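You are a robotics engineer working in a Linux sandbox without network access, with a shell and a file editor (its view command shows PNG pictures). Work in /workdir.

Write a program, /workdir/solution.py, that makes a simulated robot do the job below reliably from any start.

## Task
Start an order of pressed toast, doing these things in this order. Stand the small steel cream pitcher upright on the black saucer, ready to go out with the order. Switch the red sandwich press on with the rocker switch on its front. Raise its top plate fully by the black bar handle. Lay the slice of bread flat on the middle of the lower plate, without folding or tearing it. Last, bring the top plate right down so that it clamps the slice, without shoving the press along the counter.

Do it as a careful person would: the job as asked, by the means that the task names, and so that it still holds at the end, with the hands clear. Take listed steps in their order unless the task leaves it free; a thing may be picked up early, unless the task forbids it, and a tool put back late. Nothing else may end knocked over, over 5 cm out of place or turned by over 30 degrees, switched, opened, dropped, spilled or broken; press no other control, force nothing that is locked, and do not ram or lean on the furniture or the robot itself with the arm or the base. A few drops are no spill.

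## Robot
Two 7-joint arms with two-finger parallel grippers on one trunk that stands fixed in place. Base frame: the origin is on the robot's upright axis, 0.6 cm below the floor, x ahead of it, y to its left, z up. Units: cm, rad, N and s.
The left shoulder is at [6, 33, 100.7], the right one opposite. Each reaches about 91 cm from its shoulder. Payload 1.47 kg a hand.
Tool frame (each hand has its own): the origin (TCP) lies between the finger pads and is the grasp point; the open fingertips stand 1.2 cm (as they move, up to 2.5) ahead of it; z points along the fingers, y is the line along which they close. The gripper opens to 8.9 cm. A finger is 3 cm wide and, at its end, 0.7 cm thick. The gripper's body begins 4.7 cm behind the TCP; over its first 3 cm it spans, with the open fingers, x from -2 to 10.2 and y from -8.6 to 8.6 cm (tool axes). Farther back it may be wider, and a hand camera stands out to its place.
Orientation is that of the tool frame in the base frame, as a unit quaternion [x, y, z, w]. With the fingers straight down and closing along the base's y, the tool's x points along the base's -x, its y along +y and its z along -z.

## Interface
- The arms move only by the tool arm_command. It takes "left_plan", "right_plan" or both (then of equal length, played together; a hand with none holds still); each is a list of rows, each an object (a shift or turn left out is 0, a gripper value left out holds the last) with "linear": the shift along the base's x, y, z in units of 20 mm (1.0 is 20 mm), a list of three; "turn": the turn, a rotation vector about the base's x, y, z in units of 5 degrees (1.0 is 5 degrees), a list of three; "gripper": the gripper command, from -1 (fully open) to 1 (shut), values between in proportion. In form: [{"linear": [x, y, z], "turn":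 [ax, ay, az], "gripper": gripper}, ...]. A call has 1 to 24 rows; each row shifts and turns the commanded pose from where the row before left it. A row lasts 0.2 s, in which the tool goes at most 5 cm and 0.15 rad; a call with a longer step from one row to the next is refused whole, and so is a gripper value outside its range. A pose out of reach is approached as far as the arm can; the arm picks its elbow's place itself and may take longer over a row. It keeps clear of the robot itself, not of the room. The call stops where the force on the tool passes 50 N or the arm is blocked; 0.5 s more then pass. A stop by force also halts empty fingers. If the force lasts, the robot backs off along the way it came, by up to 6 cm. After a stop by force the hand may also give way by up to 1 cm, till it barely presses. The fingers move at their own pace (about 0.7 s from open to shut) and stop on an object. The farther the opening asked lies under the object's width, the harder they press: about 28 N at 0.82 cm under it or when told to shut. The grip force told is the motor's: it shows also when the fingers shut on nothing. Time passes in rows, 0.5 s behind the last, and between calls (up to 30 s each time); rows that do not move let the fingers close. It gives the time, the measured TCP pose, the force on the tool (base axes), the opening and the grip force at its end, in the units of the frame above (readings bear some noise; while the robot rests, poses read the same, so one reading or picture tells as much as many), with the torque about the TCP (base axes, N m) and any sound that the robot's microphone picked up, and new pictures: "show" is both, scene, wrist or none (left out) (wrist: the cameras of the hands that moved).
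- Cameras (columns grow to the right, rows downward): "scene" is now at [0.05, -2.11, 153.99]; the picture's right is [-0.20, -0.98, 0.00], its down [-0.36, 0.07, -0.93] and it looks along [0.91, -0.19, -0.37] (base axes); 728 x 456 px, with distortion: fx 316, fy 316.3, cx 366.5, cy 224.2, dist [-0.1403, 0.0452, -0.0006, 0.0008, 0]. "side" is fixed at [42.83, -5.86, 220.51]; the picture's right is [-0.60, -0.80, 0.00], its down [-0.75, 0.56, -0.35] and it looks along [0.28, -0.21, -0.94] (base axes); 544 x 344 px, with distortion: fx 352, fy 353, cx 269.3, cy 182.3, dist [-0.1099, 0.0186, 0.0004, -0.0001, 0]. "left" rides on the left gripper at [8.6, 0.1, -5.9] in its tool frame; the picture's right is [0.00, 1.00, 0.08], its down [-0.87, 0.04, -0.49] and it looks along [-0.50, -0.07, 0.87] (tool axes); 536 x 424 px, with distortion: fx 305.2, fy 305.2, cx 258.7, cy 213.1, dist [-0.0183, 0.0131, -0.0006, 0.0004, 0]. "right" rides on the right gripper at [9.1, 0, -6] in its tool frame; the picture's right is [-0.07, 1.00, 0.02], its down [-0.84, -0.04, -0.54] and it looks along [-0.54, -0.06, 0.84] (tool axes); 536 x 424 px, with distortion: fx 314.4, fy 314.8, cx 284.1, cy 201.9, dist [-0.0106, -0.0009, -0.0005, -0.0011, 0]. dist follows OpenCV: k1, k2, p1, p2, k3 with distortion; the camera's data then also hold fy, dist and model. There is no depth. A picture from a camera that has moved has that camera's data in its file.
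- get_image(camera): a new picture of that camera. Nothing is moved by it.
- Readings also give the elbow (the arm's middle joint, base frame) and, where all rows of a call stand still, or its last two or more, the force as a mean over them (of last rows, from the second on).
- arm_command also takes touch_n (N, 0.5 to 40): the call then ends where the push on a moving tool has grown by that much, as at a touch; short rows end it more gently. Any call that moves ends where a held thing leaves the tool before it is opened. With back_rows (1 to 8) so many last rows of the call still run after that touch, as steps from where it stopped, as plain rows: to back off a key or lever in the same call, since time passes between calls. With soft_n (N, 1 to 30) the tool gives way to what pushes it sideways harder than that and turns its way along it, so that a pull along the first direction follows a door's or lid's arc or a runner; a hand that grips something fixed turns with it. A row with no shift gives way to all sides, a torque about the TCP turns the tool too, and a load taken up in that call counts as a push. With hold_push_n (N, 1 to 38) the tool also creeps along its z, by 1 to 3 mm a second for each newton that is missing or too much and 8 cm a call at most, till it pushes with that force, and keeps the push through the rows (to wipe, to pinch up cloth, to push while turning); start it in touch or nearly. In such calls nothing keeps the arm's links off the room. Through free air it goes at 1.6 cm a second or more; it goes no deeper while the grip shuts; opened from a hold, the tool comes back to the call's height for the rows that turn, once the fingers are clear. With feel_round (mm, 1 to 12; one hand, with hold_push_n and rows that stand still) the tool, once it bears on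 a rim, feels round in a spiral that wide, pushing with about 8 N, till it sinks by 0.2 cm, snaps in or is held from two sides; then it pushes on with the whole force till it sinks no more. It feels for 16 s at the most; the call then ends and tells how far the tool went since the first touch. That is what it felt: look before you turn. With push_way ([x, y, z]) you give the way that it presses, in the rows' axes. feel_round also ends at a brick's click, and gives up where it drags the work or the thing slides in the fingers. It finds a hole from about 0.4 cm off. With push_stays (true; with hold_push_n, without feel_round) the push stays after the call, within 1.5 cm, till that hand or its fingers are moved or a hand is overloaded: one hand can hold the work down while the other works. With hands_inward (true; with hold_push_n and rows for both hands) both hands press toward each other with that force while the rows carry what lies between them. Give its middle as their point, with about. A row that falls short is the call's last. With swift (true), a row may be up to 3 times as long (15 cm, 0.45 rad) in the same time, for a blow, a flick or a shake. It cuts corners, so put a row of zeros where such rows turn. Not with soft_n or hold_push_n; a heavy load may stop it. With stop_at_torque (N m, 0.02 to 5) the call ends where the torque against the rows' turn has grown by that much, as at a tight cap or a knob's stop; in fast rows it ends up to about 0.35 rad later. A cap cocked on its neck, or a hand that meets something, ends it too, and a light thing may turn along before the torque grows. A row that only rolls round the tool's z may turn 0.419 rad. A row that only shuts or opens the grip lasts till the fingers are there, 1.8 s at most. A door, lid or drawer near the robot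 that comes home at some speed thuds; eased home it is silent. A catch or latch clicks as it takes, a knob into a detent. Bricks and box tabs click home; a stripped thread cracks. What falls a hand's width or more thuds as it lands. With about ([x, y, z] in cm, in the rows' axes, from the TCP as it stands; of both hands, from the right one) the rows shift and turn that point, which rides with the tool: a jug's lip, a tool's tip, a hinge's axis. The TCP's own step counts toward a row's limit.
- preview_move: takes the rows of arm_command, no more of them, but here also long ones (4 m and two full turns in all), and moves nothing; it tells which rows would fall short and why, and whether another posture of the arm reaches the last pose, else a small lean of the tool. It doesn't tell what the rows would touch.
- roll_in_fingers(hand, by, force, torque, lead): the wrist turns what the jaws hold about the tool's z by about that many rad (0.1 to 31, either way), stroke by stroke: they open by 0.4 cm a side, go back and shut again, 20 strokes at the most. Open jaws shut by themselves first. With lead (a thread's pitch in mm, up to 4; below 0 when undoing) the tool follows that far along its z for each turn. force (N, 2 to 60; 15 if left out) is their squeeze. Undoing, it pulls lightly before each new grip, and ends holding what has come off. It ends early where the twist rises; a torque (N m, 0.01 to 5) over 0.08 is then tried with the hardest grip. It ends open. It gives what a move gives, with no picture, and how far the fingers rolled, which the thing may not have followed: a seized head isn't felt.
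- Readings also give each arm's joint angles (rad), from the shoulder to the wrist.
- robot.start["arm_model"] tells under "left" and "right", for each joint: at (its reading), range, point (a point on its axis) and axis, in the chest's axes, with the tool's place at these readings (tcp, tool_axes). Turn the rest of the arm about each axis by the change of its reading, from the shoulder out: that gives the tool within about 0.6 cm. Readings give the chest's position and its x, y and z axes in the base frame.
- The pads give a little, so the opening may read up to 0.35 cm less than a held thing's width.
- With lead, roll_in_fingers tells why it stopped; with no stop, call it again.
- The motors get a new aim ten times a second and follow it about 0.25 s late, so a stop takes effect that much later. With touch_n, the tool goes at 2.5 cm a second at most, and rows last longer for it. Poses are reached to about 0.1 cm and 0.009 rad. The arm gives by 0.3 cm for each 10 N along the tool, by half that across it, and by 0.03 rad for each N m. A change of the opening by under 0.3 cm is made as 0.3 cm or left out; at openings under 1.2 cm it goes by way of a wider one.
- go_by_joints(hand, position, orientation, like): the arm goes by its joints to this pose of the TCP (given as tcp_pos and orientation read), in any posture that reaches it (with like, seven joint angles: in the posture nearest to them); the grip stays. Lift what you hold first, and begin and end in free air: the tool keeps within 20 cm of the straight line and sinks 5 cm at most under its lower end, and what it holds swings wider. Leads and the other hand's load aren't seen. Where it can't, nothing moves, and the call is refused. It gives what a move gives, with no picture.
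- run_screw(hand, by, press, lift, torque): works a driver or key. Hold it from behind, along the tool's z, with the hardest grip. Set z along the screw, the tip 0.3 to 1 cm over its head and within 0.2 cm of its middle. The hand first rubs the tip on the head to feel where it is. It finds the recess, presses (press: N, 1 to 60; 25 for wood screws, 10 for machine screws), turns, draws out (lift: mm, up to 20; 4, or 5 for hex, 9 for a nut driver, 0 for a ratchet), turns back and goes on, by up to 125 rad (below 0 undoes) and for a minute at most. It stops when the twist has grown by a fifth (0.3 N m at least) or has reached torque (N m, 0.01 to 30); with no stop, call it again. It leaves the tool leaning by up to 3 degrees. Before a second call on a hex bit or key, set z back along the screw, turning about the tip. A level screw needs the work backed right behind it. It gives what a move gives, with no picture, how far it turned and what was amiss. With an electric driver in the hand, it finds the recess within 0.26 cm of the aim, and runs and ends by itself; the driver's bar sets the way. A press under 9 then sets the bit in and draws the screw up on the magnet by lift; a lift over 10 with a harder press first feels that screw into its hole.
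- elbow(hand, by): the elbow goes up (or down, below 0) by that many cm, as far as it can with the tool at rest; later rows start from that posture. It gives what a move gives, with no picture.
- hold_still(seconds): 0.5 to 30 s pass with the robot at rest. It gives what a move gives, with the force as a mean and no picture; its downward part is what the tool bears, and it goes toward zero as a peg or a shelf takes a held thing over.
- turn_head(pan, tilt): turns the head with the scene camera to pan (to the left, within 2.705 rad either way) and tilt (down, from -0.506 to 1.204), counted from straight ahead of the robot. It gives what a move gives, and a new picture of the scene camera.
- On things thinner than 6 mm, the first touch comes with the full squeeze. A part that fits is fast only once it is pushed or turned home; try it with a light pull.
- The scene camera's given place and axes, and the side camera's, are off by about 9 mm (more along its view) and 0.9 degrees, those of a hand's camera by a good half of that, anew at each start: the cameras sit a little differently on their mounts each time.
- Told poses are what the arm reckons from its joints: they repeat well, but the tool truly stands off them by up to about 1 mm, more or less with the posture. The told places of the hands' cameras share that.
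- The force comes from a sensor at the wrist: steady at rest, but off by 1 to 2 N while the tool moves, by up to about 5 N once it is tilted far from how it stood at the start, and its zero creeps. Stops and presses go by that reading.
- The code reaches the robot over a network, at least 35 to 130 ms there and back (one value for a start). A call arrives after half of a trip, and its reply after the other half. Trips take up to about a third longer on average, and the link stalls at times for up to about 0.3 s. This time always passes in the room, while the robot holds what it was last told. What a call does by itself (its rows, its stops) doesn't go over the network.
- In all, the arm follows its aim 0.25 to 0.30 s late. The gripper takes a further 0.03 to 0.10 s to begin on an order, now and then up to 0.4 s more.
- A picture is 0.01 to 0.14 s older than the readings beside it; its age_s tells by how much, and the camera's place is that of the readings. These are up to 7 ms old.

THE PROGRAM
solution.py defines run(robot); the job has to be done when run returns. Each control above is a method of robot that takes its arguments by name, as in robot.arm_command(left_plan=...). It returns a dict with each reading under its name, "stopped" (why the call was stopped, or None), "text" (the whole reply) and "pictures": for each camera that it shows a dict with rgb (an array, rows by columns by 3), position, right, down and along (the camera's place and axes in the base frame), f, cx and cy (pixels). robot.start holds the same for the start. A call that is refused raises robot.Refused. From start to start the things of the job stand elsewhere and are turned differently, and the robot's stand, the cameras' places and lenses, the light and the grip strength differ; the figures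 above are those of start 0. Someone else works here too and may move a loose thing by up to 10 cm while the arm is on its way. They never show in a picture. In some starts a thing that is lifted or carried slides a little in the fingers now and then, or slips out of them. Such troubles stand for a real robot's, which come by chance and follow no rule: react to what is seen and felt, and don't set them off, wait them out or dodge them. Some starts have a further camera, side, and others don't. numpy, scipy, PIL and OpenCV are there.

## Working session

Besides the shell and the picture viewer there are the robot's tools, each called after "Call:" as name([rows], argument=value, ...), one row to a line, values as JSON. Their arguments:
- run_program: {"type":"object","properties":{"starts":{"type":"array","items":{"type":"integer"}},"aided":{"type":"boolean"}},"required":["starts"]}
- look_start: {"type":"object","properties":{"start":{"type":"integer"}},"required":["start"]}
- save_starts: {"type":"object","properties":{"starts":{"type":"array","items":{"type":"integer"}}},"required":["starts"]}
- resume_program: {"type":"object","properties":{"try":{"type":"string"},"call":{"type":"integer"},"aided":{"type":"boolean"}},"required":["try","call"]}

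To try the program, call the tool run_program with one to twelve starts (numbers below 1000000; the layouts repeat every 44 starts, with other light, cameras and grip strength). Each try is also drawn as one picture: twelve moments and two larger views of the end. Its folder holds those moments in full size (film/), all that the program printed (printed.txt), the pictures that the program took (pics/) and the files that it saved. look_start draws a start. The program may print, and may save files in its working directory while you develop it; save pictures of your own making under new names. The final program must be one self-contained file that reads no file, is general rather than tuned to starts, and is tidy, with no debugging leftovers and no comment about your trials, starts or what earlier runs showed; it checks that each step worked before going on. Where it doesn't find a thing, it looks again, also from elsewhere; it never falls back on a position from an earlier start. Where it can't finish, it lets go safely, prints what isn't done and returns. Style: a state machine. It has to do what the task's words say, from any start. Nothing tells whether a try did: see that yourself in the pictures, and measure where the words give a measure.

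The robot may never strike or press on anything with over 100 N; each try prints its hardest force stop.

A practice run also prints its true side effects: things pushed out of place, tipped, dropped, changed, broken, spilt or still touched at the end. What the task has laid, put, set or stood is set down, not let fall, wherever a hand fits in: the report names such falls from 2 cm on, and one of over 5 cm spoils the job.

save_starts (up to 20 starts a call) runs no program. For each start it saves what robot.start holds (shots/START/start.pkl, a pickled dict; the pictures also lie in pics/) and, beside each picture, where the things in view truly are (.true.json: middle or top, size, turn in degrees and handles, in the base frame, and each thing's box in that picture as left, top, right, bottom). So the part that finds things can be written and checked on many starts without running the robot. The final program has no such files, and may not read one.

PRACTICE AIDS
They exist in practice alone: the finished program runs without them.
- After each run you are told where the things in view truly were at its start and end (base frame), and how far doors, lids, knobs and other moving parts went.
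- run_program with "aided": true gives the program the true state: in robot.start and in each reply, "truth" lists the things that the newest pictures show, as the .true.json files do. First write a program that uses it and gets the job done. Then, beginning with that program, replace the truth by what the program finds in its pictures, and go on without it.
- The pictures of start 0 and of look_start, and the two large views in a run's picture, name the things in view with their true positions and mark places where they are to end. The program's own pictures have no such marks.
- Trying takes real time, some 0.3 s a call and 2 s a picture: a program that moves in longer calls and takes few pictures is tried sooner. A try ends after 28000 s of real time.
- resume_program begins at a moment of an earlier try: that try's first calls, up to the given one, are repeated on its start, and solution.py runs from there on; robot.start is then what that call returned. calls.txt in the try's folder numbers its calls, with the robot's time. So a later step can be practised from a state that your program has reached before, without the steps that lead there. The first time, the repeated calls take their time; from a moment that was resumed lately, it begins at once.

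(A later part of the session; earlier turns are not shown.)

```bash
cd /workdir && cat src/d_body.py src/c_world.py
```

```text
# ---------------------------------------------------------------- planning and moving

class Trouble(Exception):
    """A step did not work out."""


class Body:
    """The robot: its readings, its moves, and the choice of hand and posture for them.

    One hand at most is busy; the other arm stands in its rest posture meanwhile."""

    def __init__(self, robot):
        self.robot = robot
        self.now = dict(robot.start)
        chest = np.array(self.now["chest position"])
        self.arms = {hand: Arm(self.now["arm_model"][hand], chest) for hand in HANDS}
        self.aim = {hand: self.pose(hand) for hand in HANDS}
        self.rest = {hand: self.joints(hand) for hand in HANDS}
        self.asked = dict.fromkeys(HANDS)
        self.busy = None

    def call(self, control, **arguments):
        reply = getattr(self.robot, control)(**arguments)
        self.now.update(reply)
        return reply

    def pose(self, hand):
        return np.array(self.now[hand + "_tcp_pos"]), Rotation.from_quat(self.now[hand + "_orientation"]).as_matrix()

    def joints(self, hand):
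        return np.array(self.now[hand + "_joint angles"])

    def opening(self, hand):
        return float(np.clip(self.now[hand + "_opening"], 0, OPEN))

    def force(self, hand):
        return np.array(self.now[hand + "_wrist_force"])

    def glide(self, hand, poses, step=3.0, swing=0.12, opening=None, **options):
        """Goes through the poses in rows of at most that step and swing; tells why it stopped, if it did."""
        way = [self.aim[hand]]
        for pose in poses:
            way += between(way[-1], pose, step, swing)
        rows = [{"linear": ((b[0] - a[0]) / 2).tolist(), "turn": (np.degrees(rotvec(b[1] @ a[1].T)) / 5).tolist()}
                for a, b in zip(way, way[1:])]
        if opening not in (None, self.asked[hand]):
            rows[0]["gripper"], self.asked[hand] = float(1 - 2 * opening / OPEN), opening
        for first in range(0, len(rows), 24):
            part = rows[first:first + 24]
            stopped = self.call("arm_command", **{hand + "_plan": part}, **options)["stopped"]
            if stopped:
                self.aim[hand], self.asked[hand] = self.pose(hand), None
                return stopped
        self.aim[hand] = way[-1]
        if np.linalg.norm(self.aim[hand][0] - self.pose(hand)[0]) > 1.5:
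            self.aim[hand] = self.pose(hand)
            return "the hand fell short"
        if "hold_push_n" in options:
            self.aim[hand] = (self.pose(hand)[0], way[-1][1])
        return None

    def move(self, hand, poses, **options):
        """A glide that has to get to its end."""
        stopped = self.glide(hand, poses, **options)
        if stopped:
            raise Trouble(stopped)

    def shifted(self, hand, shift):
        return [(self.aim[hand][0] + shift, self.aim[hand][1])]

    def grip(self, hand, opening):
        self.glide(hand, [self.aim[hand]], opening=opening)

    def own_parts(self, hand):
        """Distance functions of the trunk, the head and the other arm."""
        other = HANDS[hand == "left"]
        centres = self.arms[other].balls(self.rest[other][None], OPEN)[0][0, HAND_BALLS:]
        tcp = self.arms[other].pose(self.rest[other][None])[0][0]
        shoulder, elbow, wrist = self.arms[other].shoulder, centres[4:6].mean(0), centres[11:13].mean(0)
        return {"mast": rod((-9, 0, 70), (-7, 0, 150), 5), "head": rod((-5, -3, 155), (-5, 3, 155), 10),
                "other column": rod(shoulder - 30 * UP, shoulder, 8), "other upper arm": rod(shoulder, elbow, 10),
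                "other forearm": rod(elbow, wrist, 10), "other hand": rod(centres[13], tcp, 11)}

    def strain(self, hand, q, opening, solids, touched=()):
        """For each posture its least clearance, and a cost that grows near things and joint stops.

        The fingers are not held against the solids named in touched."""
        arm = self.arms[hand]
        centres, radii = arm.balls(q, opening)
        radii = radii + 1.0 * (np.arange(len(radii)) >= HAND_BALLS + 2)
        gaps = [(solid(centres) - radii)[:, FINGER_BALLS * (name in touched):].min(1)
                for name, solid in {**solids, **self.own_parts(hand)}.items()]
        outer = np.r_[0, 12, FINGER_BALLS:HAND_BALLS, HAND_BALLS + 11:len(radii)]
        inner = np.arange(HAND_BALLS, HAND_BALLS + 4)
        apart = np.linalg.norm(centres[:, outer, None] - centres[:, None, inner], axis=-1)
        gaps.append((apart - radii[outer, None] - radii[inner]).min((1, 2)))
        gaps.append((rod(arm.shoulder - 30 * UP, arm.shoulder, 7.5)(centres[:, outer]) - radii[outer]).min(1))
        gaps = np.array(gaps)
        return gaps.min(0), 3 * np.exp(-np.maximum(gaps, -9)).sum(0) + 3 * np.exp(-arm.slack(q) / 0.15)

    def hand_room(self, hand, q, solids):
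        """For each posture, how far the gripper is from the nearest thing."""
        centres, radii = self.arms[hand].balls(q, self.opening(hand))
        return np.min([(solid(centres) - radii)[:, :HAND_BALLS].min(1) for solid in solids.values()], 0)

    def plan(self, ways, stages, hands=HANDS):
        """Tries ways on the model arms; gives (cost, hand, first posture, way) for the clear ones, the best first.

        A way is (cost, poses, note). A stage is (opening, solids, touched) and holds on the
        stretch up to the pose of the same number."""
        if not ways:
            return []
        positions = np.array([[pose[0] for pose in way[1]] for way in ways])
        axes = np.array([[pose[1] for pose in way[1]] for way in ways])
        liking = np.array([way[0] for way in ways], float)
        rough = np.zeros(len(ways))
        for k, (opening, solids, touched) in enumerate(stages):
            balls = hand_balls(opening)
            centres = positions[:, k, None] + balls[:, :3] @ axes[:, k].transpose(0, 2, 1)
            gaps = np.array([(solid(centres) - balls[:, 3])[:, FINGER_BALLS * (name in touched):].min(1)
                             for name, solid in solids.items()])
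            rough = np.maximum(rough, np.where(gaps.min(0) > 0, 3 * np.exp(-np.abs(gaps)).sum(0), np.inf))
        found = []
        for hand in hands:
            reach = np.linalg.norm(positions - 24.7 * axes[..., 2] - self.arms[hand].shoulder, axis=-1).max(1)
            order = [k for k in np.argsort(rough + liking) if np.isfinite(rough[k]) and reach[k] < 72.5]
            for first in range(0, len(order), 40):
                batch = np.array(order[first:first + 40])
                if found and rough[batch[0]] + liking[batch[0]] > min(f[0] for f in found) - 0.1:
                    break
                postures = self.arms[hand].postures(positions[batch, 0], axes[batch, 0])
                found += [(cost + liking[batch[k]] + 0.5 * (self.busy not in (hand, None)), hand, q, ways[batch[k]])
                          for cost, q, k in self.rehearse(hand, *postures, positions[batch], axes[batch], stages)]
        return sorted(found, key=lambda f: f[0])

    def choose(self, ways, stages, hands=HANDS):
        """Takes a hand to the first pose of the best way; gives the hand, the poses and the note."""
        opening, solids, _ = stages[0]
        for cost, hand, q, (_, poses, note) in self.plan(ways, stages, hands)[:12]:
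            if self.busy != hand:
                self.park(solids)
                self.busy = hand
            if opening < self.opening(hand) - 0.3:
                self.grip(hand, opening)
            if self.travel(hand, q, solids, poses[0]) and (np.abs(q - self.joints(hand)).max() < 0.2
                                                           or self.can_go(hand, poses[1:], stages)):
                print('   chose',hand,round(cost,2),getattr(note,'args',[0,note])[1:],q.round(2)) #DBG
                if opening > self.opening(hand) + 0.3:
                    self.grip(hand, opening)
                return hand, poses, note
        raise Trouble("no hand has a clear way")

    def park(self, solids):
        if self.busy and not self.travel(self.busy, self.rest[self.busy], solids):
            raise Trouble("the arm has no clear way back")
        self.busy = None

    def settle(self, hand, solids, eye, sights):
        """Gives an arm a rest posture that keeps off the lines from the eye to these points, and takes it there."""
        arm = self.arms[hand]
        q = np.random.default_rng(0).uniform((-2, -1.4, -1, 1.3, 0, 0.4, 0), (2, 0.2, 1, 2.7, 0, 2.0, 0), (1500, 7))
        centres, radii = arm.balls(q, OPEN)
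        aside = np.min([(rod(eye, sight, 0)(centres) - radii).min(1) for sight in sights], 0)
        room = self.hand_room(hand, q, solids)
        gap, strain = self.strain(hand, q, OPEN, solids)
        cost = (strain + 3 * np.exp(-aside / 8) + 3 * np.exp(-room / 5) + 5 * np.exp(-np.maximum(gap, -9) / 2.5)
                + np.exp(-(centres[..., 0].min(1) + 15) / 4) + 0.2 * np.linalg.norm(q - (0, -0.7, 0, 2, 0, 1.4, 0), axis=1))
        self.busy = hand
        for k in np.argsort(cost)[:6]:
            if self.travel(hand, q[k], solids):
                print('   rest',hand,cost[k].round(2),aside[k].round(1),gap[k].round(1),q[k].round(2)) #DBG
                self.rest[hand], self.busy = self.joints(hand), None
                return
        raise Trouble("the arm has no clear way to a rest")

    def can_go(self, hand, poses, stages):
        """Whether the way through these poses is clear from the present posture."""
        positions, axes = (np.array([part]) for part in zip(self.aim[hand], *poses))
        return bool(self.rehearse(hand, self.joints(hand)[None], np.zeros(1, int), positions, axes, stages))

    def rehearse(self, hand, q, index, positions, axes, stages):
        """Runs the model arm from each posture along the way of its index; gives (cost, first posture, index) for the clear runs."""
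        arm, first, cost = self.arms[hand], q, np.zeros(len(q))
        for k, stage in enumerate(stages):
            before = max(k - 1, 0)
            shift = positions[:, k] - positions[:, before]
            spin = rotvec(axes[:, k] @ axes[:, before].transpose(0, 2, 1))
            n = int(1 + max(np.linalg.norm(shift, axis=1).max() / 6, np.linalg.norm(spin, axis=1).max() / 0.25))
            for part in np.arange(1, n + 1) / n:
                if not len(q):
                    return []
                last = q
                q, rest = arm.follow(q, (positions[:, before] + part * shift)[index],
                                     (Rotation.from_rotvec(part * spin).as_matrix() @ axes[:, before])[index])
                gap, strain = self.strain(hand, q, *stage)
                jump = np.abs(q - last).max(1)
                cost = np.maximum(cost, strain + 4 * np.maximum(jump - 0.3, 0))
                keep = (rest < 0.1) & (gap > 0) & (arm.slack(q) > 0.06)
                q, index, first, cost = q[keep], index[keep], first[keep], cost[keep]
        cost = cost + 0.04 * np.linalg.norm(first - self.joints(hand), axis=1) + 0.05 * np.abs(first[:, 4])
        return list(zip(cost, first, index))

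    def route(self, hand, goal, solids):
        """Postures, from the present one to the goal, between which the joints can go straight."""
        arm, start, opening = self.arms[hand], self.joints(hand), self.opening(hand)
        ends = self.strain(hand, np.array([start, goal]), opening, solids)[0]
        parts = np.linspace(0, 1, 22)[:, None]

        def clear(a, b):
            q = (a[:, None] + (b - a)[:, None] * parts).reshape(-1, 7)
            need = np.minimum(*(gap - 0.3 + 2 * np.abs(q - end).max(1) for gap, end in zip(ends, (start, goal))))
            return (self.strain(hand, q, opening, solids)[0] > np.minimum(need, 1.5)).reshape(len(a), -1).all(1)

        if clear(start[None], goal[None])[0]:
            return [start, goal]
        random = np.random.default_rng(0)
        trees = [[[start]], [[goal]]]
        for spread in np.linspace(0.15, 0.6, 10):
            tips = [np.array([path[-1] for path in tree]) for tree in trees]
            a, b = (random.choice(tip, 70) for tip in tips)
            via = a + (b - a) * random.beta(0.6, 0.6, (70, 1)) + random.normal(0, spread, (70, 7))
            via = via[(arm.slack(via) > 0.1) & (self.strain(hand, via, opening, solids)[0] > 1.5)]
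            if not len(via):
                continue
            nearest = [np.linalg.norm((via[:, None] - tip)[..., :6], axis=-1).argmin(1) for tip in tips]
            free = [clear(tip[near], via) for tip, near in zip(tips, nearest)]
            routes = [trees[0][nearest[0][k]] + [via[k]] + trees[1][nearest[1][k]][::-1]
                      for k in np.flatnonzero(free[0] & free[1])]
            if routes:
                rest, route = min(routes, key=lambda r: np.linalg.norm(np.diff(r, axis=0), axis=1).sum())[1:], [start]
                while rest:
                    k = max(np.flatnonzero(clear(np.tile(route[-1], (len(rest), 1)), np.array(rest))), default=0)
                    route, rest = route + [rest[k]], rest[k + 1:]
                return route
            for tree, near, ok in zip(trees, nearest, free):
                tree += [tree[near[k]] + [via[k]] for k in np.flatnonzero(ok)]
        return None

    def travel(self, hand, goal, solids, pose=None):
        """Takes the arm to a posture, and tells whether it got there. Moves by the joints need free air,
        so the tool is led by rows over a first or last stretch that lies close to things."""
        arm, route = self.arms[hand], self.route(hand, goal, solids)
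        if route is None:
            print('   no route',hand,goal.round(2)) #DBG
            return False
        way = np.vstack([np.linspace(a, b, 8 + 8 * int(np.abs((b - a) / [1, 1, 1, 1, 1, 1, 3]).max()), endpoint=False)
                         for a, b in zip(route, route[1:])] + [goal])
        poses = list(zip(*arm.pose(way)))
        poses[-1] = pose or poses[-1]
        free = self.hand_room(hand, way, solids) > 4.5
        first, last = np.r_[free[:3], True].argmax(), len(way) - 1 - np.r_[free[:-4:-1], True].argmax()
        self.move(hand, poses[1:first + 1])
        for k in (*range(8, last, 8), last):
            try:
                stopped = self.call("go_by_joints", hand=hand, position=poses[k][0].tolist(), like=way[k].tolist(),
                                    orientation=Rotation.from_matrix(poses[k][1]).as_quat().tolist())["stopped"]
            except self.robot.Refused:
                print('   refused',first,k,last,len(way),self.hand_room(hand,way,solids)[max(k-8,0):k+1].round(1),way[k]) #DBG
                return False
            self.aim[hand] = self.pose(hand) if stopped else poses[k]
            if np.abs(way[k]-self.joints(hand)).max()>.3: print('   POSTURE',k,last,way[k],(way[k]-self.joints(hand)).round(2)) #DBG
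            if stopped:
                raise Trouble(stopped)
        if np.abs(way[last] - self.joints(hand)).max() > 0.7:
            return False
        self.move(hand, poses[last + 1:])
        if np.abs(goal-self.joints(hand)).max()>.3: print('   LED off',(goal-self.joints(hand)).round(2)) #DBG
        return True
# ---------------------------------------------------------------- the things and the room

PITCHER_RIM, PITCHER_BELLY, PITCHER_HEIGHT = 3.2, 3.8, 9.0
SAUCER_RADIUS, SAUCER_HEIGHT, SAUCER_FLOOR = 7.2, 2.1, 0.9
BOWL_RADIUS, BOWL_HEIGHT = 7.5, 4.7
BREAD_THICKNESS = 1.25
KETTLE_RADIUS = 16.6
USUAL_COUNTER_HEIGHT, COUNTER_THICKNESS = 91.3, 3.8
# The press in its own frame: from the counter under the hinge, x to its back, y to its left.
HINGE = np.array([0.0, 0.0, 7.15])
BAR = np.array([-30.1, 0.0, 8.55])
BAR_RADIUS = 1.1
RIGHT_FLANK = np.array([-5.5, -15.0, 9.7])
ROCKER = np.array([-25.67, -11.0, 2.1])
LAMP = np.array([-24.9, -8.6, 2.8])
PLATE = np.array([-14.2, 0.0, 5.9])
FULLY_RAISED, BALANCED, RESTING = 100.0, 81.0, 1.3


def box(origin, axes, low, high, rounding=0.0):
    """The distance function of a box."""
    middle, half = np.add(low, high) / 2, np.subtract(high, low) / 2 - rounding

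    def distance(points):
        out = np.abs((points - origin) @ axes - middle) - half
        return np.linalg.norm(np.maximum(out, 0), axis=-1) + np.minimum(out.max(-1), 0) - rounding
    return distance


def drum(foot, radius, low, high):
    """The distance function of an upright cylinder."""
    def distance(points):
        aside = np.linalg.norm(points[..., :2] - foot[:2], axis=-1) - radius
        above = np.abs(points[..., 2] - foot[2] - (low + high) / 2) - (high - low) / 2
        return np.hypot(np.maximum(aside, 0), np.maximum(above, 0)) + np.minimum(np.maximum(aside, above), 0)
    return distance


def rod(a, b, radius):
    """The distance function of a rod with round ends."""
    a, along = np.asarray(a, float), np.subtract(b, a)

    def distance(points):
        part = np.clip((points - a) @ along / (along @ along), 0, 1)
        return np.linalg.norm(points - a - part[..., None] * along, axis=-1) - radius
    return distance


class Place:
    """Where a thing stands and how it is turned."""

    def __init__(self, at, yaw=0.0):
        self.at, self.yaw = np.array(at, float), float(yaw)
        self.axes = turn(UP, yaw)
        self.score, self.clarity, self.half = 0.0, 0.0, None

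    def world(self, points):
        return self.at + np.asarray(points, float) @ self.axes.T

    def local(self, points):
        return (np.asarray(points, float) - self.at) @ self.axes


def swung(points, angle):
    """Points of the shut top plate when it is raised by that angle (in the press's frame)."""
    return HINGE + (np.asarray(points, float) - HINGE) @ turn((0, 1, 0), angle).T


class Kitchen:
    """What is known of the room. The counter's place is on its front edge, level with the
    cereal dispenser's left side, with x toward the wall."""

    def __init__(self):
        self.counter = self.press = self.kettle = self.bowl = None
        self.pitcher = self.saucer = self.bread = None
        self.raised = 0.0

    @property
    def height(self):
        return self.counter.at[2]

    def headroom(self):
        """By how much the top plate's right edge misses the dispenser's head on its way up."""
        head = box(self.counter.at, self.counter.axes, (32.2, -60, 0), (70, 0, 60))
        edge = self.press.world(xyz(np.arange(-19, 7.6, 0.5), -15, 26))
        shifts = np.arange(-9, 9, 0.05)
        return shifts[head(edge - shifts[:, None, None] * self.press.axes[:, 1]).min(1) > 0].max(initial=-9)

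    def solids(self, raised=None, without=()):
        """Distance functions of all that the arms keep clear of, by name."""
        raised = self.raised if raised is None else raised
        room, press = (self.counter.at, self.counter.axes), self.press
        top_axes = press.axes @ turn((0, 1, 0), raised)
        handle = press.world(swung([(-25, 10.5, 9.3), BAR + (0, 10, 0), BAR - (0, 10, 0), (-25, -10.5, 9.3)], raised))
        solids = {
            "counter": box(*room, (0, -60, -95), (70, 250, 0)),
            "drawers": box(*room, (-17, -60, -95), (5, 250, -4.8)),
            "back wall": box(*room, (60, -60, 0), (99, 250, 150)),
            "shelf": box(*room, (36, 0, 51), (70, 250, 85)),
            "dispenser": box(*room, (27, -60, 18), (70, 2, 150)),
            "side wall": box(*room, (-150, -99, -95), (70, -46, 150)),
            "jam bins": box(*room, (-150, -60, 15), (-4, -33, 33)),
            "side shelf": box(*room, (-150, -60, 40), (1, -23.5, 150)),
            "wall cupboards": box(*room, (-150, -60, 69), (70, -3, 150)),
            "back table": box(*room, (-150, -60, -95), (-62, 250, 0)),
            "press": box(press.at, press.axes, (-25.4, -15, -3), (1.5, 15, PLATE[2]), 1.0),
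            "top plate": box(press.world(HINGE), top_axes, (-25.1, -15, -1.0), (0.5, 15, 5.0), 1.0),
            "left stay": rod(*handle[:2], BAR_RADIUS), "bar": rod(*handle[1:3], BAR_RADIUS),
            "right stay": rod(*handle[2:], BAR_RADIUS)}
        if self.kettle:
            solids["kettle"] = drum(self.kettle.at, KETTLE_RADIUS, 0, 36)
            solids["dial"] = box(self.kettle.at, self.kettle.axes, (0, -3, 3), (KETTLE_RADIUS + 2.5, 3, 6.5), 1.0)
            solids["handles"] = box(self.kettle.at, self.kettle.axes, (-6, -19.5, 25), (6, 19.5, 28.5), 1.0)
        if self.bowl:
            solids["bowl"] = drum(self.bowl.at, BOWL_RADIUS, 0, BOWL_HEIGHT)
        if self.pitcher:
            solids["pitcher"] = drum(self.pitcher.at, PITCHER_RIM + 0.2, 0, PITCHER_HEIGHT)
            solids["ear"] = box(self.pitcher.at, self.pitcher.axes, (3, -0.4, 2), (6.9, 0.4, 8.3), 0.4)
        if self.saucer:
            beside = self.counter.local(self.saucer.at)[1]
            solids["saucer"] = drum(self.saucer.at, SAUCER_RADIUS, 0, SAUCER_HEIGHT)
            solids["batter cup"] = box(*room, (4, beside + 10, 0), (70, 250, 12))
            solids["waffle iron"] = box(*room, (10, beside + 22, 0), (70, 250, 24))
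        return {name: solid for name, solid in solids.items() if name not in without}
```

```bash
cd /workdir && sed -n 283,445p src/h_job.py; cat dev/dbg.py; ls dev
```

```text
        for aside, pitch, height in itertools.product(range(-90, 91, 6), range(30, 91, 7), (6.6, 7.4, 8.2, 9.0)):
            axes = tool_frame(kitchen.counter.yaw + aside, pitch)
            start, end, back = pitcher.at + height * UP, saucer.at + (height + SAUCER_FLOOR) * UP, (10 - height) * UP - 5 * axes[:, 2]
            stops = (start + back, start, start + lift, start + out, saucer.at + (height + CARRIED) * UP, end, end + back)
            ear = abs(level(pitcher.yaw) @ axes[:, 1])
            ways.append((abs(pitch - 45) / 100 + 3 * ear ** 12 + (height - 6.6) ** 2 / 2, [(stop, axes) for stop in stops], (aside, pitch, height)))
        solids, others = kitchen.solids(), kitchen.solids(without=("pitcher", "ear"))
        return ways, ([(PITCHER_FREE, solids, ()), (PITCHER_FREE, solids, ("pitcher",))]
                      + [(2 * PITCHER_RIM, others, ())] * 4 + [(PITCHER_FREE, others, ())])

    def move_pitcher(self):
        """Carries the pitcher low over the counter, and sets it down by touch."""
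        kitchen, body, pitcher, saucer = self.kitchen, self.body, self.kitchen.pitcher, self.kitchen.saucer
        hand, (above, at, raised, out, over, _, _), _ = body.choose(*self.pitcher_ways())
        seen = self.find_pitcher(self.eyes.hand(hand), around(pitcher, 3, 0.4))
        found('pitcher',seen) #DBG
        if seen.score < 0.3 or apart(seen, pitcher) > 0.9:
            raise Trouble("the pitcher is not where it was")
        if abs(wrap(seen.yaw - pitcher.yaw)) > 15 and seen.clarity > pitcher.clarity:
            kitchen.pitcher = seen
            return self.move_pitcher
        if body.glide(hand, [at], step=0.5, touch_n=5):
            body.glide(hand, [above])
            raise Trouble("the fingers met something on the way to the pitcher")
        body.grip(hand, PITCHER_HELD)
        try:
            self.check_hold(hand, 5.8, 7.8)
            body.move(hand, [raised, out, over], step=1.2)
            self.check_hold(hand, 5.8, 7.8)
            if not self.land_on_saucer(hand, above[0] - at[0]):
                body.move(hand, [over, out, raised], step=1.2)
                raise Trouble("the saucer is not where it was")
        except Trouble:
            self.set_down(hand)
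            raise
        finally:
            pitcher.at = np.r_[body.pose(hand)[0][:2], kitchen.height + SAUCER_FLOOR]
            body.grip(hand, PITCHER_FREE)
            body.glide(hand, body.shifted(hand, above[0] - at[0]), step=1.2)
        return self.check_pitcher

    def set_down(self, hand):
        """Lowers the pitcher, if it is still held, till it stands; gives how far that was."""
        body, height = self.body, self.body.pose(hand)[0][2]
        if body.opening(hand) > 5.8:
            body.glide(hand, body.shifted(hand, -(CARRIED + 0.5) * UP), step=0.2, touch_n=3)
        return height - body.pose(hand)[0][2]

    def land_on_saucer(self, hand, back):
        """Follows the saucer if it shows elsewhere, and sets the pitcher down; tells whether it stands on the saucer."""
        kitchen, body, saucer = self.kitchen, self.body, self.kitchen.saucer
        view = self.eyes.hand(hand, empty=False)
        view.hide(saucer.at + (CARRIED + np.array([2.5, 5, 7.5]))[:, None] * UP, [4.2] * 3)
        seen = self.find_saucer(view, around(saucer, 11, 0.8))
        found('saucer',seen) #DBG
        there = seen.score > 0.15 and apart(seen, saucer) < 1.0
        if seen.score > 0.3 and not there:
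            kitchen.saucer, shift = seen, seen.at - saucer.at
            poses = [body.shifted(hand, way)[0] for way in (shift, shift - CARRIED * UP, shift - CARRIED * UP + back)]
            if not body.can_go(hand, poses, [(PITCHER_FREE, kitchen.solids(without=("pitcher", "ear")), ())] * 4):
                return False
            body.move(hand, poses[:1], step=1.2)
        sunk=self.set_down(hand); print('   sunk',round(sunk-(CARRIED - SAUCER_FLOOR),2)) #DBG
        return sunk < CARRIED - SAUCER_FLOOR / 2 or there #DBG
        return self.set_down(hand) < CARRIED - SAUCER_FLOOR / 2 or there

    def check_hold(self, hand, least, most):
        if not least < self.body.opening(hand) < most:
            raise Trouble("the fingers do not hold what they should")

    def reach_to_push(self, spot, heading, watched=None):
        """Readies the corner of a fingertip to push that spot of the press toward that heading; gives the hand and its poses."""
        press, solids, ways = self.kitchen.press, self.kitchen.solids(), []
        inward = level(heading)
        screens = {name: solids[name] for name in ("bar", "right stay", "left stay", "top plate")}
        for aside, pitch, roll in itertools.product(range(-60, 61, 10), range(20, 61, 5), range(-120, 121, 15)):
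            axes = tool_frame(heading + aside, pitch, roll)
            tips = SHUT_TIPS @ axes.T
            second, first = np.argsort(tips @ inward)[-2:]
            touching = press.world(spot) - tips[first]
            away = touching - inward - 7 * axes[:, 2]
            if (tips[first] - tips[second]) @ inward > 0.3 and (
                    watched is None or in_sight(away + axes @ HAND_CAMERA, press.world(watched), screens)):
                ways.append((0, [(away, axes), (touching - inward, axes), (touching + 0.2 * inward, axes)], (aside, pitch, roll)))
        return self.body.choose(ways, [(0, solids, ())] + [(0, solids, ("press", "top plate"))] * 2)[:2]

    def switch_on(self):
        """Touches the lower half of the rocker, and pushes it a little deeper each time till the lamp is lit."""
        body = self.body
        press = self.kitchen.press = self.measure_press()
        hand, (away, near, _) = self.reach_to_push(ROCKER, press.yaw, LAMP)
        for depth in (0.3, 0.5, 0.8, None):
            if lamp_is_lit(self.eyes.hand(hand), press):
                self.done = 2
                return self.check_raised
            if depth is None:
                raise Trouble("the lamp does not light")
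            try:
                body.move(hand, [near], step=0.5, touch_n=5)
                self.touch(hand, press.axes[:, 0], 1.9, 0.1)
                body.glide(hand, body.shifted(hand, depth * press.axes[:, 0]), step=0.1)
                print('   pushed',depth,body.force(hand)@press.axes,(body.pose(hand)[0]-near[0])@press.axes) #DBG
                body.move(hand, [near])
            finally:
                body.glide(hand, [away])

    def check_raised(self):
        kitchen = self.kitchen
        self.see_plate()
        kitchen.press = self.measure_press()
        print('   headroom',kitchen.headroom().round(1),'overreach',self.overreach(0).round(1)) #DBG
        if not kitchen.raised and kitchen.headroom() < 2.5 and self.visits[self.shift_press] < 3:
            kitchen.counter.at = find_tray(self.look_at(kitchen.counter.world((38, 8, 0)), 40), kitchen.counter)
            print('   headroom',kitchen.headroom().round(1),'knob',kitchen.counter.local(D['T'].get('oat ring knob',{}).get('pivot',UP))) #DBG
            if kitchen.headroom() < 0.15:
                return self.shift_press
        if not kitchen.raised and self.overreach(0) > 0.25 and self.visits[self.draw_press] < 2:
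            return self.draw_press
        if kitchen.raised < FULLY_RAISED:
            return self.raise_plate
        self.done = 3
        return self.check_slice

    def shift_press(self):
        """Where the top plate would strike the dispenser, the press's back is first eased aside by the little that frees it."""
        body, press = self.body, self.kitchen.press
        left, far = press.axes[:, 1], min(0.45 - self.kitchen.headroom(), 2.5) + GIVE_IN_PUSH
        hand, (away, near, _) = self.reach_to_push(RIGHT_FLANK, press.yaw + 90)
        try:
            body.move(hand, [near], step=0.5, touch_n=5)
            self.touch(hand, left, 2.2)
            self.ease_press(hand, left, far)
        finally:
            body.glide(hand, [near, away], step=1.5)
        return self.check_raised

    def ease_press(self, hand, way, far):
        body=self.body; p0=body.pose(hand)[0]; t0=true_place('press'); a0=body.aim[hand][0]
        for k in range(12):
            r=body.call('arm_command',**{hand+'_plan':[{'linear':(way*.15).tolist()}]},show='wrist'); t=true_place('press')
            print('   ease',k*.3+.3,(body.pose(hand)[0]-p0)@t0.axes,body.force(hand)@t0.axes,t0.local(t.world(RIGHT_FLANK))-RIGHT_FLANK,round(t.yaw-t0.yaw,1))
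            body.aim[hand]=(a0+way*(k*.3+.3),body.aim[hand][1])
            if (body.pose(hand)[0]-p0)@way>far: break

    def overreach(self, nearer):
        """By how much the raised bar would be beyond both hands' reach, were the press that much nearer."""
        bar = self.kitchen.press.world(swung(BAR + xyz(0, BAR_SIDES, 0), FULLY_RAISED) - (nearer, 0, 0))
        return min(np.linalg.norm(bar - arm.shoulder, axis=1).min() for arm in self.body.arms.values()) - BAR_REACH

    def draw_press(self):
        """Where the bar could not be fetched down again, the press is first drawn nearer by the little that is lacking."""
        body, nearer = self.body, min(np.arange(0.3, 3.1, 0.1), key=lambda nearer: abs(self.overreach(nearer)))
        with self.holding_bar(0, sides=(0,)) as (hand, _):
            body.move(hand, body.shifted(hand, -(nearer + GIVE_IN_PULL) * self.kitchen.press.axes[:, 0]), step=0.2, touch_n=30)
            print('   drawn',nearer,body.force(hand)) #DBG
        return self.check_raised

    def bar_ways(self, end, sides=BAR_SIDES):
        """Ways to take the bar and to bring the top plate to that angle, and their stages."""
        solids, angles, ways = self.kitchen.solids, np.linspace(self.kitchen.raised, end, 5), []
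        easy = itertools.product(sides, (20, 35, 50), (-15, 0, 10, 25, 40), (90, -90), (0, -15, 15, -35, 35), (0.5, 1.4))
        stretched = itertools.product(sides, (20,), (-15, -8, -2), (90, -90), range(-48, 49, 6), (1.9, 2.3))
        for style in itertools.chain(easy, stretched):


import time, pickle, os
np.set_printoptions(precision=2,suppress=True,linewidth=170)
D=dict(T={},n=0,state='',t0=time.time(),calls=0)
Place.__repr__=lambda p:'<%s %.1f>'%(p.at.round(2),p.yaw)
_call=Body.call
import builtins
def print(*a,**k):
    if os.path.basename(os.getcwd())=='workdir': return builtins.print(*a,**k)
    with open('log.txt','a') as f: builtins.print(*a,file=f)
    if not str(a[0]).startswith(('  ','==')): builtins.print(*a)
def _c(s,control,**k):
    r=_call(s,control,**k); D['calls']+=1
    for x in r.get('truth') or []: D['T'][x['name']]=x
    if r.get('stopped'): print('   stopped:',r['stopped'].replace('the force on the tool changed by as much as was asked; the commanded pose now lies on','TOUCH#').split('#')[0][:160],[s.force(h) for h in HANDS if h+'_plan' in k])
    for l in r['text'].split('\n'):
        if 'sound' in l.lower() or 'hear' in l.lower(): print('   ',l[:100],D['calls'])
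    return r
Body.call=_c
def keep(view,cam,body):
    D['n']+=1
    pickle.dump(dict(position=view.at,right=view.axes[0],down=view.axes[1],along=view.axes[2],f=view.focal[0],fy=view.focal[1],cx=view.centre[0],cy=view.centre[1],dist=view.distortion,rgb=view.rgb.astype(np.uint8),shown=view.shown>0,truth=dict(D['T']),
        pose=body.pose(cam) if cam in HANDS else None,opening=body.opening(cam) if cam in HANDS else None,K=plain(D['job'].kitchen)),open('v%02d_%s_%s.pkl'%(D['n'],D['state'],cam),'wb'))
def plain(o): return {k:(('P',v.at,v.yaw,v.score,v.half) if isinstance(v,Place) else v) for k,v in vars(o).items() if k not in('body','robot','arms','now','eyes','kitchen','visits','aim')}
def unplain(o,d):
    for k,v in d.items():
        if isinstance(v,tuple) and isinstance(v[0],str) and v[0]=='P': p=Place(v[1],v[2]); p.score,p.half=v[3:]; v=p
        setattr(o,k,v)
def true_place(name):
    T=D['T']; t=T.get({'press':'sandwich press plate','pitcher':'cream pitcher','slice':'slice of bread'}.get(name,name))
    if not t: return None
    if name=='press': return Place(np.array(t['pivot'])-HINGE,bearing(t['axis'])-90 if t['now']>30 else bearing(np.subtract(t['pivot'],t['handles'][0])))
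    if name=='slice': k=np.array(t['corners']); return Place(np.array(t['centre'])-.62*UP,bearing(k[1]-k[0]+k[2]-k[3]))
    return Place(np.r_[t['centre'][:2],t['foot_top_z'][0]]-1.55*level(t['yaw'])*(name=='pitcher'),t['yaw'])
def found(name,p):
    t=true_place(name); print('   found',name,p,'%.2f'%p.score,p.half if p.half is not None else '','err %s %.1f'%(p.at-t.at,wrap(p.yaw-t.yaw,90 if name=='slice' else 360)*(name in('slice','press','pitcher'))) if t else '')
_found=found
def found(name,p):
    _found(name,p); t=true_place(name)
    if FIX and t and name in('pitcher','saucer') and D['state'] in('check_pitcher','move_pitcher') and (apart(t,p)>.9 or p.score<.36 or name=='pitcher' and abs(wrap(p.yaw-t.yaw))>15): p.__init__(t.at,t.yaw); p.score=.9; print('   FIXED')
FIX=os.path.exists('/workdir/FIX')
def troubled(): D['tr']=D.get('tr',0)+1; return D['tr']>=4
def entered(job,state):
    D['state']=state.__name__; D['job']=job
    print('==',state.__name__,'call',D['calls'],'t',job.body.now['t'],'real',round(time.time()-D['t0']),flush=True)
    pickle.dump(dict(state=state.__name__,calls=D['calls'],T=D['T'],parts=[plain(o) for o in(job,job.body,job.eyes,job.kitchen)],start={k:job.body.now[k] for k in job.body.now if k not in('pictures','truth')}),open('s%03d.pkl'%D['calls'],'wb'))
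def peek(job,hand,tag):
    if tag in('under','over','arc'): return
    s=D['state']; D['state']=tag; job.eyes.hand(hand,False); D['state']=s; b=job.body; t=D['T'].get('slice of bread'); p,R=b.pose(hand)
    if tag!='arc': print('   ',tag,'w',b.opening(hand),'g',b.now[hand+'_grip_force'],'F',b.force(hand),((np.array(t['centre'])-p)@R,job.kitchen.counter.local(t['centre'])) if t else '')
def extra(job,hand,poses): pass
def resumed(job):
    if 'R' not in D: return None
    R=D['R']; D['calls']=R['calls']; D['T']=R['T']
    for o,d in zip((job,job.body,job.eyes,job.kitchen),R['parts']): unplain(o,d)
    return getattr(job,R['state'])
_run=run
def run(robot):
    for x in robot.start.get('truth') or []: D['T'][x['name']]=x
    if robot.start['t']>1:
        D['R']=pickle.load(open('/workdir/resume.pkl','rb')); robot.start={**D['R']['start'],**robot.start}
    _run(robot)
aid.py
base.py
cam.py
dbg.py
e1.py
e2.py
e3.py
e4.py
e5.py
e6.py
e7.py
e8.py
e9.py
x1.py
x2.py
x3.py
```

```bash
cd /workdir && cat lg.sh pm.py; grep -l ease runs/*/log.txt; grep -h "ease\|headroom" runs/029_start6/log.txt | cut -c1-170; cat dry.py
```

```text
#!/bin/bash
# lg.sh run from-pattern nlines
grep -v "fingers right\|fingers left\|posture off" runs/$1/log.txt | sed -n "/$2/,\$p" | head -$3 | tr -s ' ' | sed 's/; the commanded.*one//; s/stopped: stopped/stop/; s/ real .*//; s/np.float64//g' | cut -c1-130
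from lib import *
for d in sorted(glob.glob('runs/'+sys.argv[1])):
    print(d,end=': '); last=None
    for f in sorted(glob.glob(d+'/v*')):
        T=pickle.load(open(f,'rb'))['truth']; t=T['sandwich press plate']; x=np.r_[t['pivot'][:2],bearing(t['axis'])]
        if last is not None and np.abs(x-last).max()>.05: print(f.split('/')[-1][:-4],(x-last).round(1),end='; ')
        last=x
    print()
runs/031_start57/log.txt
   headroom -1.7 overreach -16.2
   headroom -1.4 knob [ 32.15 -10.32  26.48]
   headroom -0.2 overreach -15.7
   headroom -0.5 knob [ 32.15 -10.68  26.48]
   headroom -0.4 overreach -15.6
   headroom -0.0 knob [ 32.15 -10.33  26.48]
   headroom 0.0 overreach -15.5
   headroom -0.0 overreach -15.4
"""Dry run of the planning of all states on the known layouts."""
from lib import *
from fake import Fake
import os, multiprocessing, io, contextlib
exec(open('/workdir/dev/dbg.py').read())
KK=pickle.load(open('/workdir/kitchens.pkl','rb'))
def one(s):
  out=io.StringIO()
  with contextlib.redirect_stdout(out):
    f=Fake(s); j=Job(f); K=j.kitchen; b=j.body
    for n,(at,yaw) in KK[s].items(): p=Place(at,yaw); p.score=1; setattr(K,n,p)
    K.bread.half=np.array([5.7,5.2]); eye=np.array(f.start['pictures']['scene']['position'])
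    class Stop(Exception): pass
    ch=b.choose
    def choose(ways,stages,hands=HANDS):
        h,po,n=ch(ways,stages,hands); b.glide(h,po[1:] or po); j.note=n; raise Stop
    b.choose=choose
    def go(name,fn):
        t=time.process_time(); print(name,end='')
        try: fn()
        except Stop: pass
        except Trouble as e: print(' TROUBLE',e)
        if time.process_time()-t>8: print('   slow',round(time.process_time()-t))
    print('START',s,'counter yaw',round(K.counter.yaw),'robot',K.counter.local((0,0,0))[:2].round())
    for h in HANDS: go('settle',lambda:b.settle(h,K.solids(),eye,j.beside_press((0,61),(-35,56),30)))
    only=os.environ.get('ONLY','')
    def go2(n,fn):
        if not only or n in only: go(n,fn)
    go2('look',j.measure_press); go2('feel',j.feel_counter); go2('pitch',j.check_pitcher); go2('pitch',j.move_pitcher)
    K.pitcher=Place(K.saucer.at+.9*UP,K.pitcher.yaw); j.measure_press=lambda:K.press
    go2('switch',j.switch_on); print('headroom',K.headroom().round(1)); K.headroom()<3.5 and go2('turn',j.shift_press); j.overreach(0)>0 and go2('draw',j.draw_press); K.press=Place(K.press.world((-max(0,j.overreach(0)-.15)*1.06,0,0)),K.press.yaw); go2('raise',j.raise_plate); K.raised=100; go2('slide',j.slide_to_edge)
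    if not callable(getattr(j,'note',len)) and isinstance(j.note[0],Place): K.bread=j.note[0]; go2('lay',j.lay_slice)
    K.bread=Place(K.press.world(PLATE)); K.bread.score=1; go2('check',j.check_slice); go2('lower',j.lower_plate); go('park\n',lambda:b.park(K.solids()))
if __name__=='__main__':
    with multiprocessing.Pool(os.cpu_count()) as p:
        for o in p.imap(one,[int(a) for a in sys.argv[1:]] or sorted(KK)): print(o.replace('np.float64','').replace('   chose',''),end='')
```

```bash
cd /workdir && cat src/f_find.py src/g_eyes.py; sed -n 1,30p src/a_geom.py
```

```text
# ---------------------------------------------------------------- what the things look like
# A shape gives, for a view and a place, outlines as (map, least fall, points, ways outward).

def outline(view, place, bodies, n):
    points, out = view.silhouette([place.world(body) for body in bodies], n)
    return place.local(points), out @ place.axes


def press_shape(view, place, raised=0.0):
    top = np.vstack([slab((-13.35, 0, z), (11.3 - inset, 15.1 - inset), 1.7 - inset) for z, inset in
                     ((8.4, 1.0), (8.7, 0.3), (9.45, 0), (11.05, 0.55), (11.55, 0.7), (11.93, 1.07), (12.07, 1.58))])
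    base = np.vstack([slab((-12.96, 0, z), (11.68 - inset, 14.84 - inset), max(1.7 - inset, 0.1)) for z, inset in
                      ((0.46, 2.07), (0.6, 1.55), (0.98, 1.18), (2.4, 0), (3.13, 0.3))])
    tubes = [[(-30.03, 8.5, 8.67), (-30.03, -8.5, 8.67)]] + [[(-28.2, y, 8.87), (-26.3, y, 9.05)] for y in (10.47, -10.47)]
    return [(view.red, 0.12, *outline(view, place, [swung(top, raised), base], 90)),
            (view.dark, 0.25, *outline(view, place, [swung(np.vstack([a + BALL, b + BALL]), raised) for a, b in tubes], 16))]


def plate_shape(view, place):
    """The black lower plate of the open press, without the stretch in front of the hinge."""
    points, out = outline(view, place, [slab((-13.6, 0, 5.6), (10.1, 13.6), 0.3)], 120)
    free = (points[:, 0] < -5) | (np.abs(points[:, 1]) > 9.5)
    return [(view.dark, 0.3, points[free], out[free])]


def counter_shape(view, place):
    points = xyz(0, np.arange(-40, 71), -COUNTER_THICKNESS)
    out = unit(np.cross(points - place.local(view.at), (0, -1, 0)))
    return [(view.pale, 0.25, points, out)]


def kettle_shape(view, place):
    points, out = outline(view, place, [np.vstack([ring(KETTLE_RADIUS - 0.3, 1.5), ring(KETTLE_RADIUS, 29.8)])], 120)
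    top, foot = points[:, 2] > 29, points[:, 2] < 2
    return [(view.dark, 0.1, points[top], out[top]), (-view.dark, 0.1, points[foot], out[foot]),
            (view.grey, 0.05, points[~top], out[~top]),
            (view.dark, 0.3, *outline(view, place, [BALL * (2.1, 2.1, 1.0) + 34.2 * UP], 20))]


def bowl_shape(view, place):
    return [(view.pale, 0.2, *outline(view, place, [ring(BOWL_RADIUS - 0.3, BOWL_HEIGHT)], 60))]


def saucer_shape(view, place):
    return [(view.grey + 0.2 * view.dark, 0.12, *outline(view, place, [ring(SAUCER_RADIUS - 0.05, SAUCER_HEIGHT - 0.15)], 60))]


def pitcher_shape(view, place):
    rim = outline(view, place, [ring(PITCHER_RIM - 0.1, PITCHER_HEIGHT)], 48)
    return [(view.grey, 0.08, *rim), (view.dark, -0.2, *rim)]


def bread_shape(view, place):
    return [(view.crumb, 0.4, *outline(view, place, [slab(BREAD_THICKNESS * UP, (5.3, 4.6), 1.6)], 60))]


def refine(view, shape, place, doubt, loose=(3, 3, 0, 0)):
    """Fits a shape whose place is known to within about that many cm."""
    per_cm = view.focal[0] / np.linalg.norm(place.at - view.at)
    for reaches in np.geomspace(max(doubt * per_cm, 3), max(0.3 * per_cm, 2.5), 6).reshape(2, 3):
        place = fit(view, place, shape(view, place), reaches, loose)
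    return place


def candidates(view, shape, spots, doubt, yaws=(0,), loose=(3, 3, 0, 0), tries=4):
    """Searches these spots and turns for a shape; gives the few places where it fits best."""
    scores = np.zeros((len(yaws), len(spots)))
    for score, yaw in zip(scores, yaws):
        middle = Place(np.median(spots, 0), yaw)
        for image, least, points, out in shape(view, middle):
            points, out = points[::2] @ middle.axes.T, out[::2] @ middle.axes.T
            score += len(points) * contrast(view, image, least, points, doubt * out, spots)
    return [refine(view, shape, Place(spots[k], yaws[scores[:, k].argmax()]), 1.5 * doubt, loose)
            for k in peaks(spots, scores.max(0), tries, 3 * doubt)]


def locate(*search):
    return max(candidates(*search), key=lambda place: place.score)


def find_press(view):
    """The press is looked for wherever the picture is red, at about a counter's height."""
    spots = grid((0, 120), (-120, 120), 2) + USUAL_COUNTER_HEIGHT * UP
    red = np.nan_to_num(view.read(cv2.blur(view.red, (15, 15)), spots + 12 * UP))
    spots = spots[red >= 0.6 * red.max()]
    press = max((locate(view, press_shape, spots - PLATE[0] * level(yaw), 1.5, yaw + np.array([-10, 0, 10]), (5, 5, 0, 10), 2)
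                 for yaw in (-60, -30, 0, 30, 60)), key=lambda place: place.score)
    ray = unit(press.world(PLATE) - view.at)
    return max((refine(view, press_shape, Place(press.at + farther * ray, press.yaw), 1.5, (5, 5, 1.5, 10))
                for farther in range(-6, 7, 2)), key=lambda place: place.score - ((place.at[2] - USUAL_COUNTER_HEIGHT) / 12) ** 2)


def find_counter(view, press):
    """The counter's front edge, at the point level with the left side of the black dispenser."""
    spots = press.world(xyz(np.arange(-60, -22), 0, 0))
    counter = locate(view, counter_shape, spots, 1.5, press.yaw + np.arange(-40, 41, 2), (5, 5, 0, 5))
    along = counter.local(press.world(PLATE))[1] - np.arange(0, 45, 0.5)
    dark = np.ma.median(np.ma.masked_invalid(view.read(view.dark, counter.world(xyz(60, along[:, None], np.arange(6, 20))))), 1)
    black = ndimage.binary_opening((dark > dark.min() + 0.7).filled(True), np.ones(12))
    counter.at = counter.world((0, min(along[black.argmax()] + 1.2, along[0] - 12), 0))
    return counter


def find_tray(view, counter):
    """The point of the counter's front edge that is level with the left side of the dispenser's black tray."""
    spots = counter.world(xyz(0, np.arange(-3, 3, 0.05), 0))
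    fall = contrast(view, view.dark, 0.8, np.arange(36, 44, 0.2)[:, None] * counter.axes[:, 0], 0.2 * counter.axes[:, 1], spots)
    return spots[fall.argmax()] if fall.max() > 0.25 else counter.at


def find_kettle(view, spots):
    """The soup kettle, with x toward its black dial."""
    foot = locate(view, kettle_shape, spots, 1.2).at
    headings = bearing(view.at - foot) + np.arange(-80, 81, 2)
    shade = view.read(view.dark, foot + (KETTLE_RADIUS + 0.3) * level(headings)[:, None] + np.arange(3, 7, 0.5)[:, None] * UP)
    return Place(foot, headings[ndimage.uniform_filter1d(np.nan_to_num(shade - np.nanmedian(shade)).mean(1), 7).argmax()])


def find_ear(view, pitcher):
    """The heading of the pitcher's ear, at which the picture is streaked along its loop, and how clearly it is."""
    corners = np.array([(3.9, 7.75), (5.9, 7.55), (6.55, 6.6), (6.1, 3.7), (4.4, 2.7)])
    loop = np.vstack([np.linspace(a, b, n, endpoint=False) for a, b, n in zip(corners, corners[1:], (10, 3, 6, 4))])
    headings = np.arange(0, 360, 3)
    points = pitcher.at + loop[:, :1] * level(headings)[:, None] + loop[:, 1:] * UP
    along, ray = unit(np.gradient(points, axis=1)), unit(points - view.at)
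    across = unit(np.cross(along, ray))
    patch = points + np.arange(-0.45, 0.5, 0.1)[:, None, None, None] * across
    steep = [np.abs(view.read(view.dark, patch + 0.12 * way) - view.read(view.dark, patch - 0.12 * way)).mean(0)
             for way in (across, np.cross(across, ray))]
    body = drum(pitcher.at, PITCHER_RIM + 0.4, 0, PITCHER_HEIGHT + 0.3)
    free = body(points + np.arange(-12, 12)[:, None, None, None] * ray).min(0) > 0
    streaks = np.nan_to_num((steep[0] - steep[1]) / (steep[0] + 0.08)) * free
    clarity = ndimage.uniform_filter1d(streaks.mean(1), 3, mode="wrap")
    return float(headings[clarity.argmax()]), clarity.max()


def measure_bread(view, place):
    """The rectangle round the slice's crust: a place whose x is along its length, with its half sizes.
    It scores by how much of the crust shows, and by how evenly pale the crumb is inside it."""
    out = level(np.arange(0, 360, 4))
    radii = np.arange(3, 8.5, 0.1)
    profile = view.read(view.crumb, place.at + BREAD_THICKNESS * UP + radii[:, None] * out[:, None])
    fall = np.nan_to_num(profile[:, :-3] - profile[:, 3:])
    steep = (fall > 0.3 * np.percentile(fall.max(1), 75)) & (fall == ndimage.maximum_filter1d(fall, 5))
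    seen = steep.any(1)
    if seen.mean() < 0.3:
        return Place(place.at)
    radius = ndimage.median_filter(radii[steep.argmax(1)][seen], 5, mode="wrap") + 0.35
    crust = radius[:, None] * out[seen]
    yaws = np.arange(-90, 90)
    spans = np.ptp(crust @ level(yaws).T, axis=0)
    k = (spans * np.roll(spans, 90) + 1e-3 * np.roll(spans, 90)).argmin()
    axes = turn(UP, yaws[k])
    low, high = (crust @ axes).min(0), (crust @ axes).max(0)
    bread = Place(place.at + axes @ (low + high) / 2, yaws[k])
    inside = np.nan_to_num(view.read(view.pale, bread.world(grid((-3.5, 3.6), (-3, 3.1), 0.5) + BREAD_THICKNESS * UP)))
    rim = np.nan_to_num(view.read(view.pale, place.at + crust + BREAD_THICKNESS * UP))
    bread.half = (high - low)[:2] / 2
    bread.score = seen.mean() * np.mean(inside > max(np.percentile(inside, 85) - 0.45, np.median(rim) + 0.2))
    return bread


def lamp_is_lit(view, press):
    """The lamp beside the rocker shows as a small spot that is far brighter than all round it."""
    spots = LAMP + grid((-0.9, 1), (-0.9, 1), 0.1)[:, [2, 0, 1]]
    halo = view.read(view.rgb[..., 1], press.world(spots[:, None] + ring(0.65, 0, 12)[:, [2, 0, 1]]))
    glow = view.read(view.rgb[..., 1], press.world(spots)) - np.nan_to_num(halo).max(1)
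    print('   lamp',np.nan_to_num(glow).max(),np.isnan(glow).mean()) #DBG
    return np.nan_to_num(glow).max() > 70

class Eyes:
    """Takes pictures, corrects the cameras' told places, and marks where the robot is in the way."""

    def __init__(self, body):
        self.body = body
        self.shifts = {hand: [] for hand in HANDS}
        self.as_seen = self.as_it_is = Place((0, 0, 0))

    def correct(self, view):
        view.at = self.as_it_is.world(self.as_seen.local(view.at))
        view.axes = view.axes @ self.as_seen.axes @ self.as_it_is.axes.T

    def hide_arm(self, view, hand, margin):
        centres, radii = self.body.arms[hand].balls(self.body.joints(hand)[None], self.body.opening(hand))
        view.hide(centres[0], radii + margin)

    def head(self, toward=None):
        if toward is None:
            reply = self.body.call("get_image", camera="scene")
        else:
            reply = self.body.call("turn_head", pan=float(toward[0]), tilt=float(np.clip(toward[1], 0, 1.2)))
        view = View(reply["pictures"]["scene"])
        self.correct(view)
        for hand in HANDS:
            self.hide_arm(view, hand, 1.2)
        keep(view,'scene',self.body) #DBG
        return view

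    def hand(self, hand, empty=True):
        view = View(self.body.call("get_image", camera=hand)["pictures"][hand])
        (position, axes), opening = self.body.pose(hand), self.body.opening(hand)
        if empty and opening > 2.5 or not self.shifts[hand]:
            fingers = finger_shift(view, (position, axes), opening)
            self.shifts[hand].append((*fingers.at @ axes, fingers.score ** 8 + 1e-9))
            print('   fingers',hand,fingers.at@axes,round(fingers.score,2)) #DBG
        shifts = np.array(self.shifts[hand])
        view.at = view.at - axes @ np.average(shifts[:, :3], 0, shifts[:, 3])
        balls = hand_balls(opening)
        view.hide(position + balls[:, :3] @ axes.T, balls[:, 3] + 0.5)
        self.hide_arm(view, HANDS[hand == "left"], 1.2)
        keep(view,hand,self.body) #DBG
        return view

"""Starts an order of pressed toast.

A state machine stands the cream pitcher on the saucer, switches the sandwich
press on, raises its top plate, lays the slice of bread on the lower plate and
brings the top plate down. Things are found with the head camera, measured with
the hand cameras and by touch, and every move is first tried on a model of the
arms and of what stands around them. Lengths are in cm and forces in N; angles
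of tools and things are in degrees, those of joints in rad.
"""
import collections
import contextlib
import functools
import itertools

import cv2
import numpy as np
from scipy import ndimage
from scipy.spatial.transform import Rotation

# ---------------------------------------------------------------- geometry

UP = np.array([0.0, 0.0, 1.0])
HANDS = ("left", "right")
OPEN = 8.89


def unit(v):
    v = np.asarray(v, float)
    return v / (np.linalg.norm(v, axis=-1, keepdims=True) + 1e-12)
```

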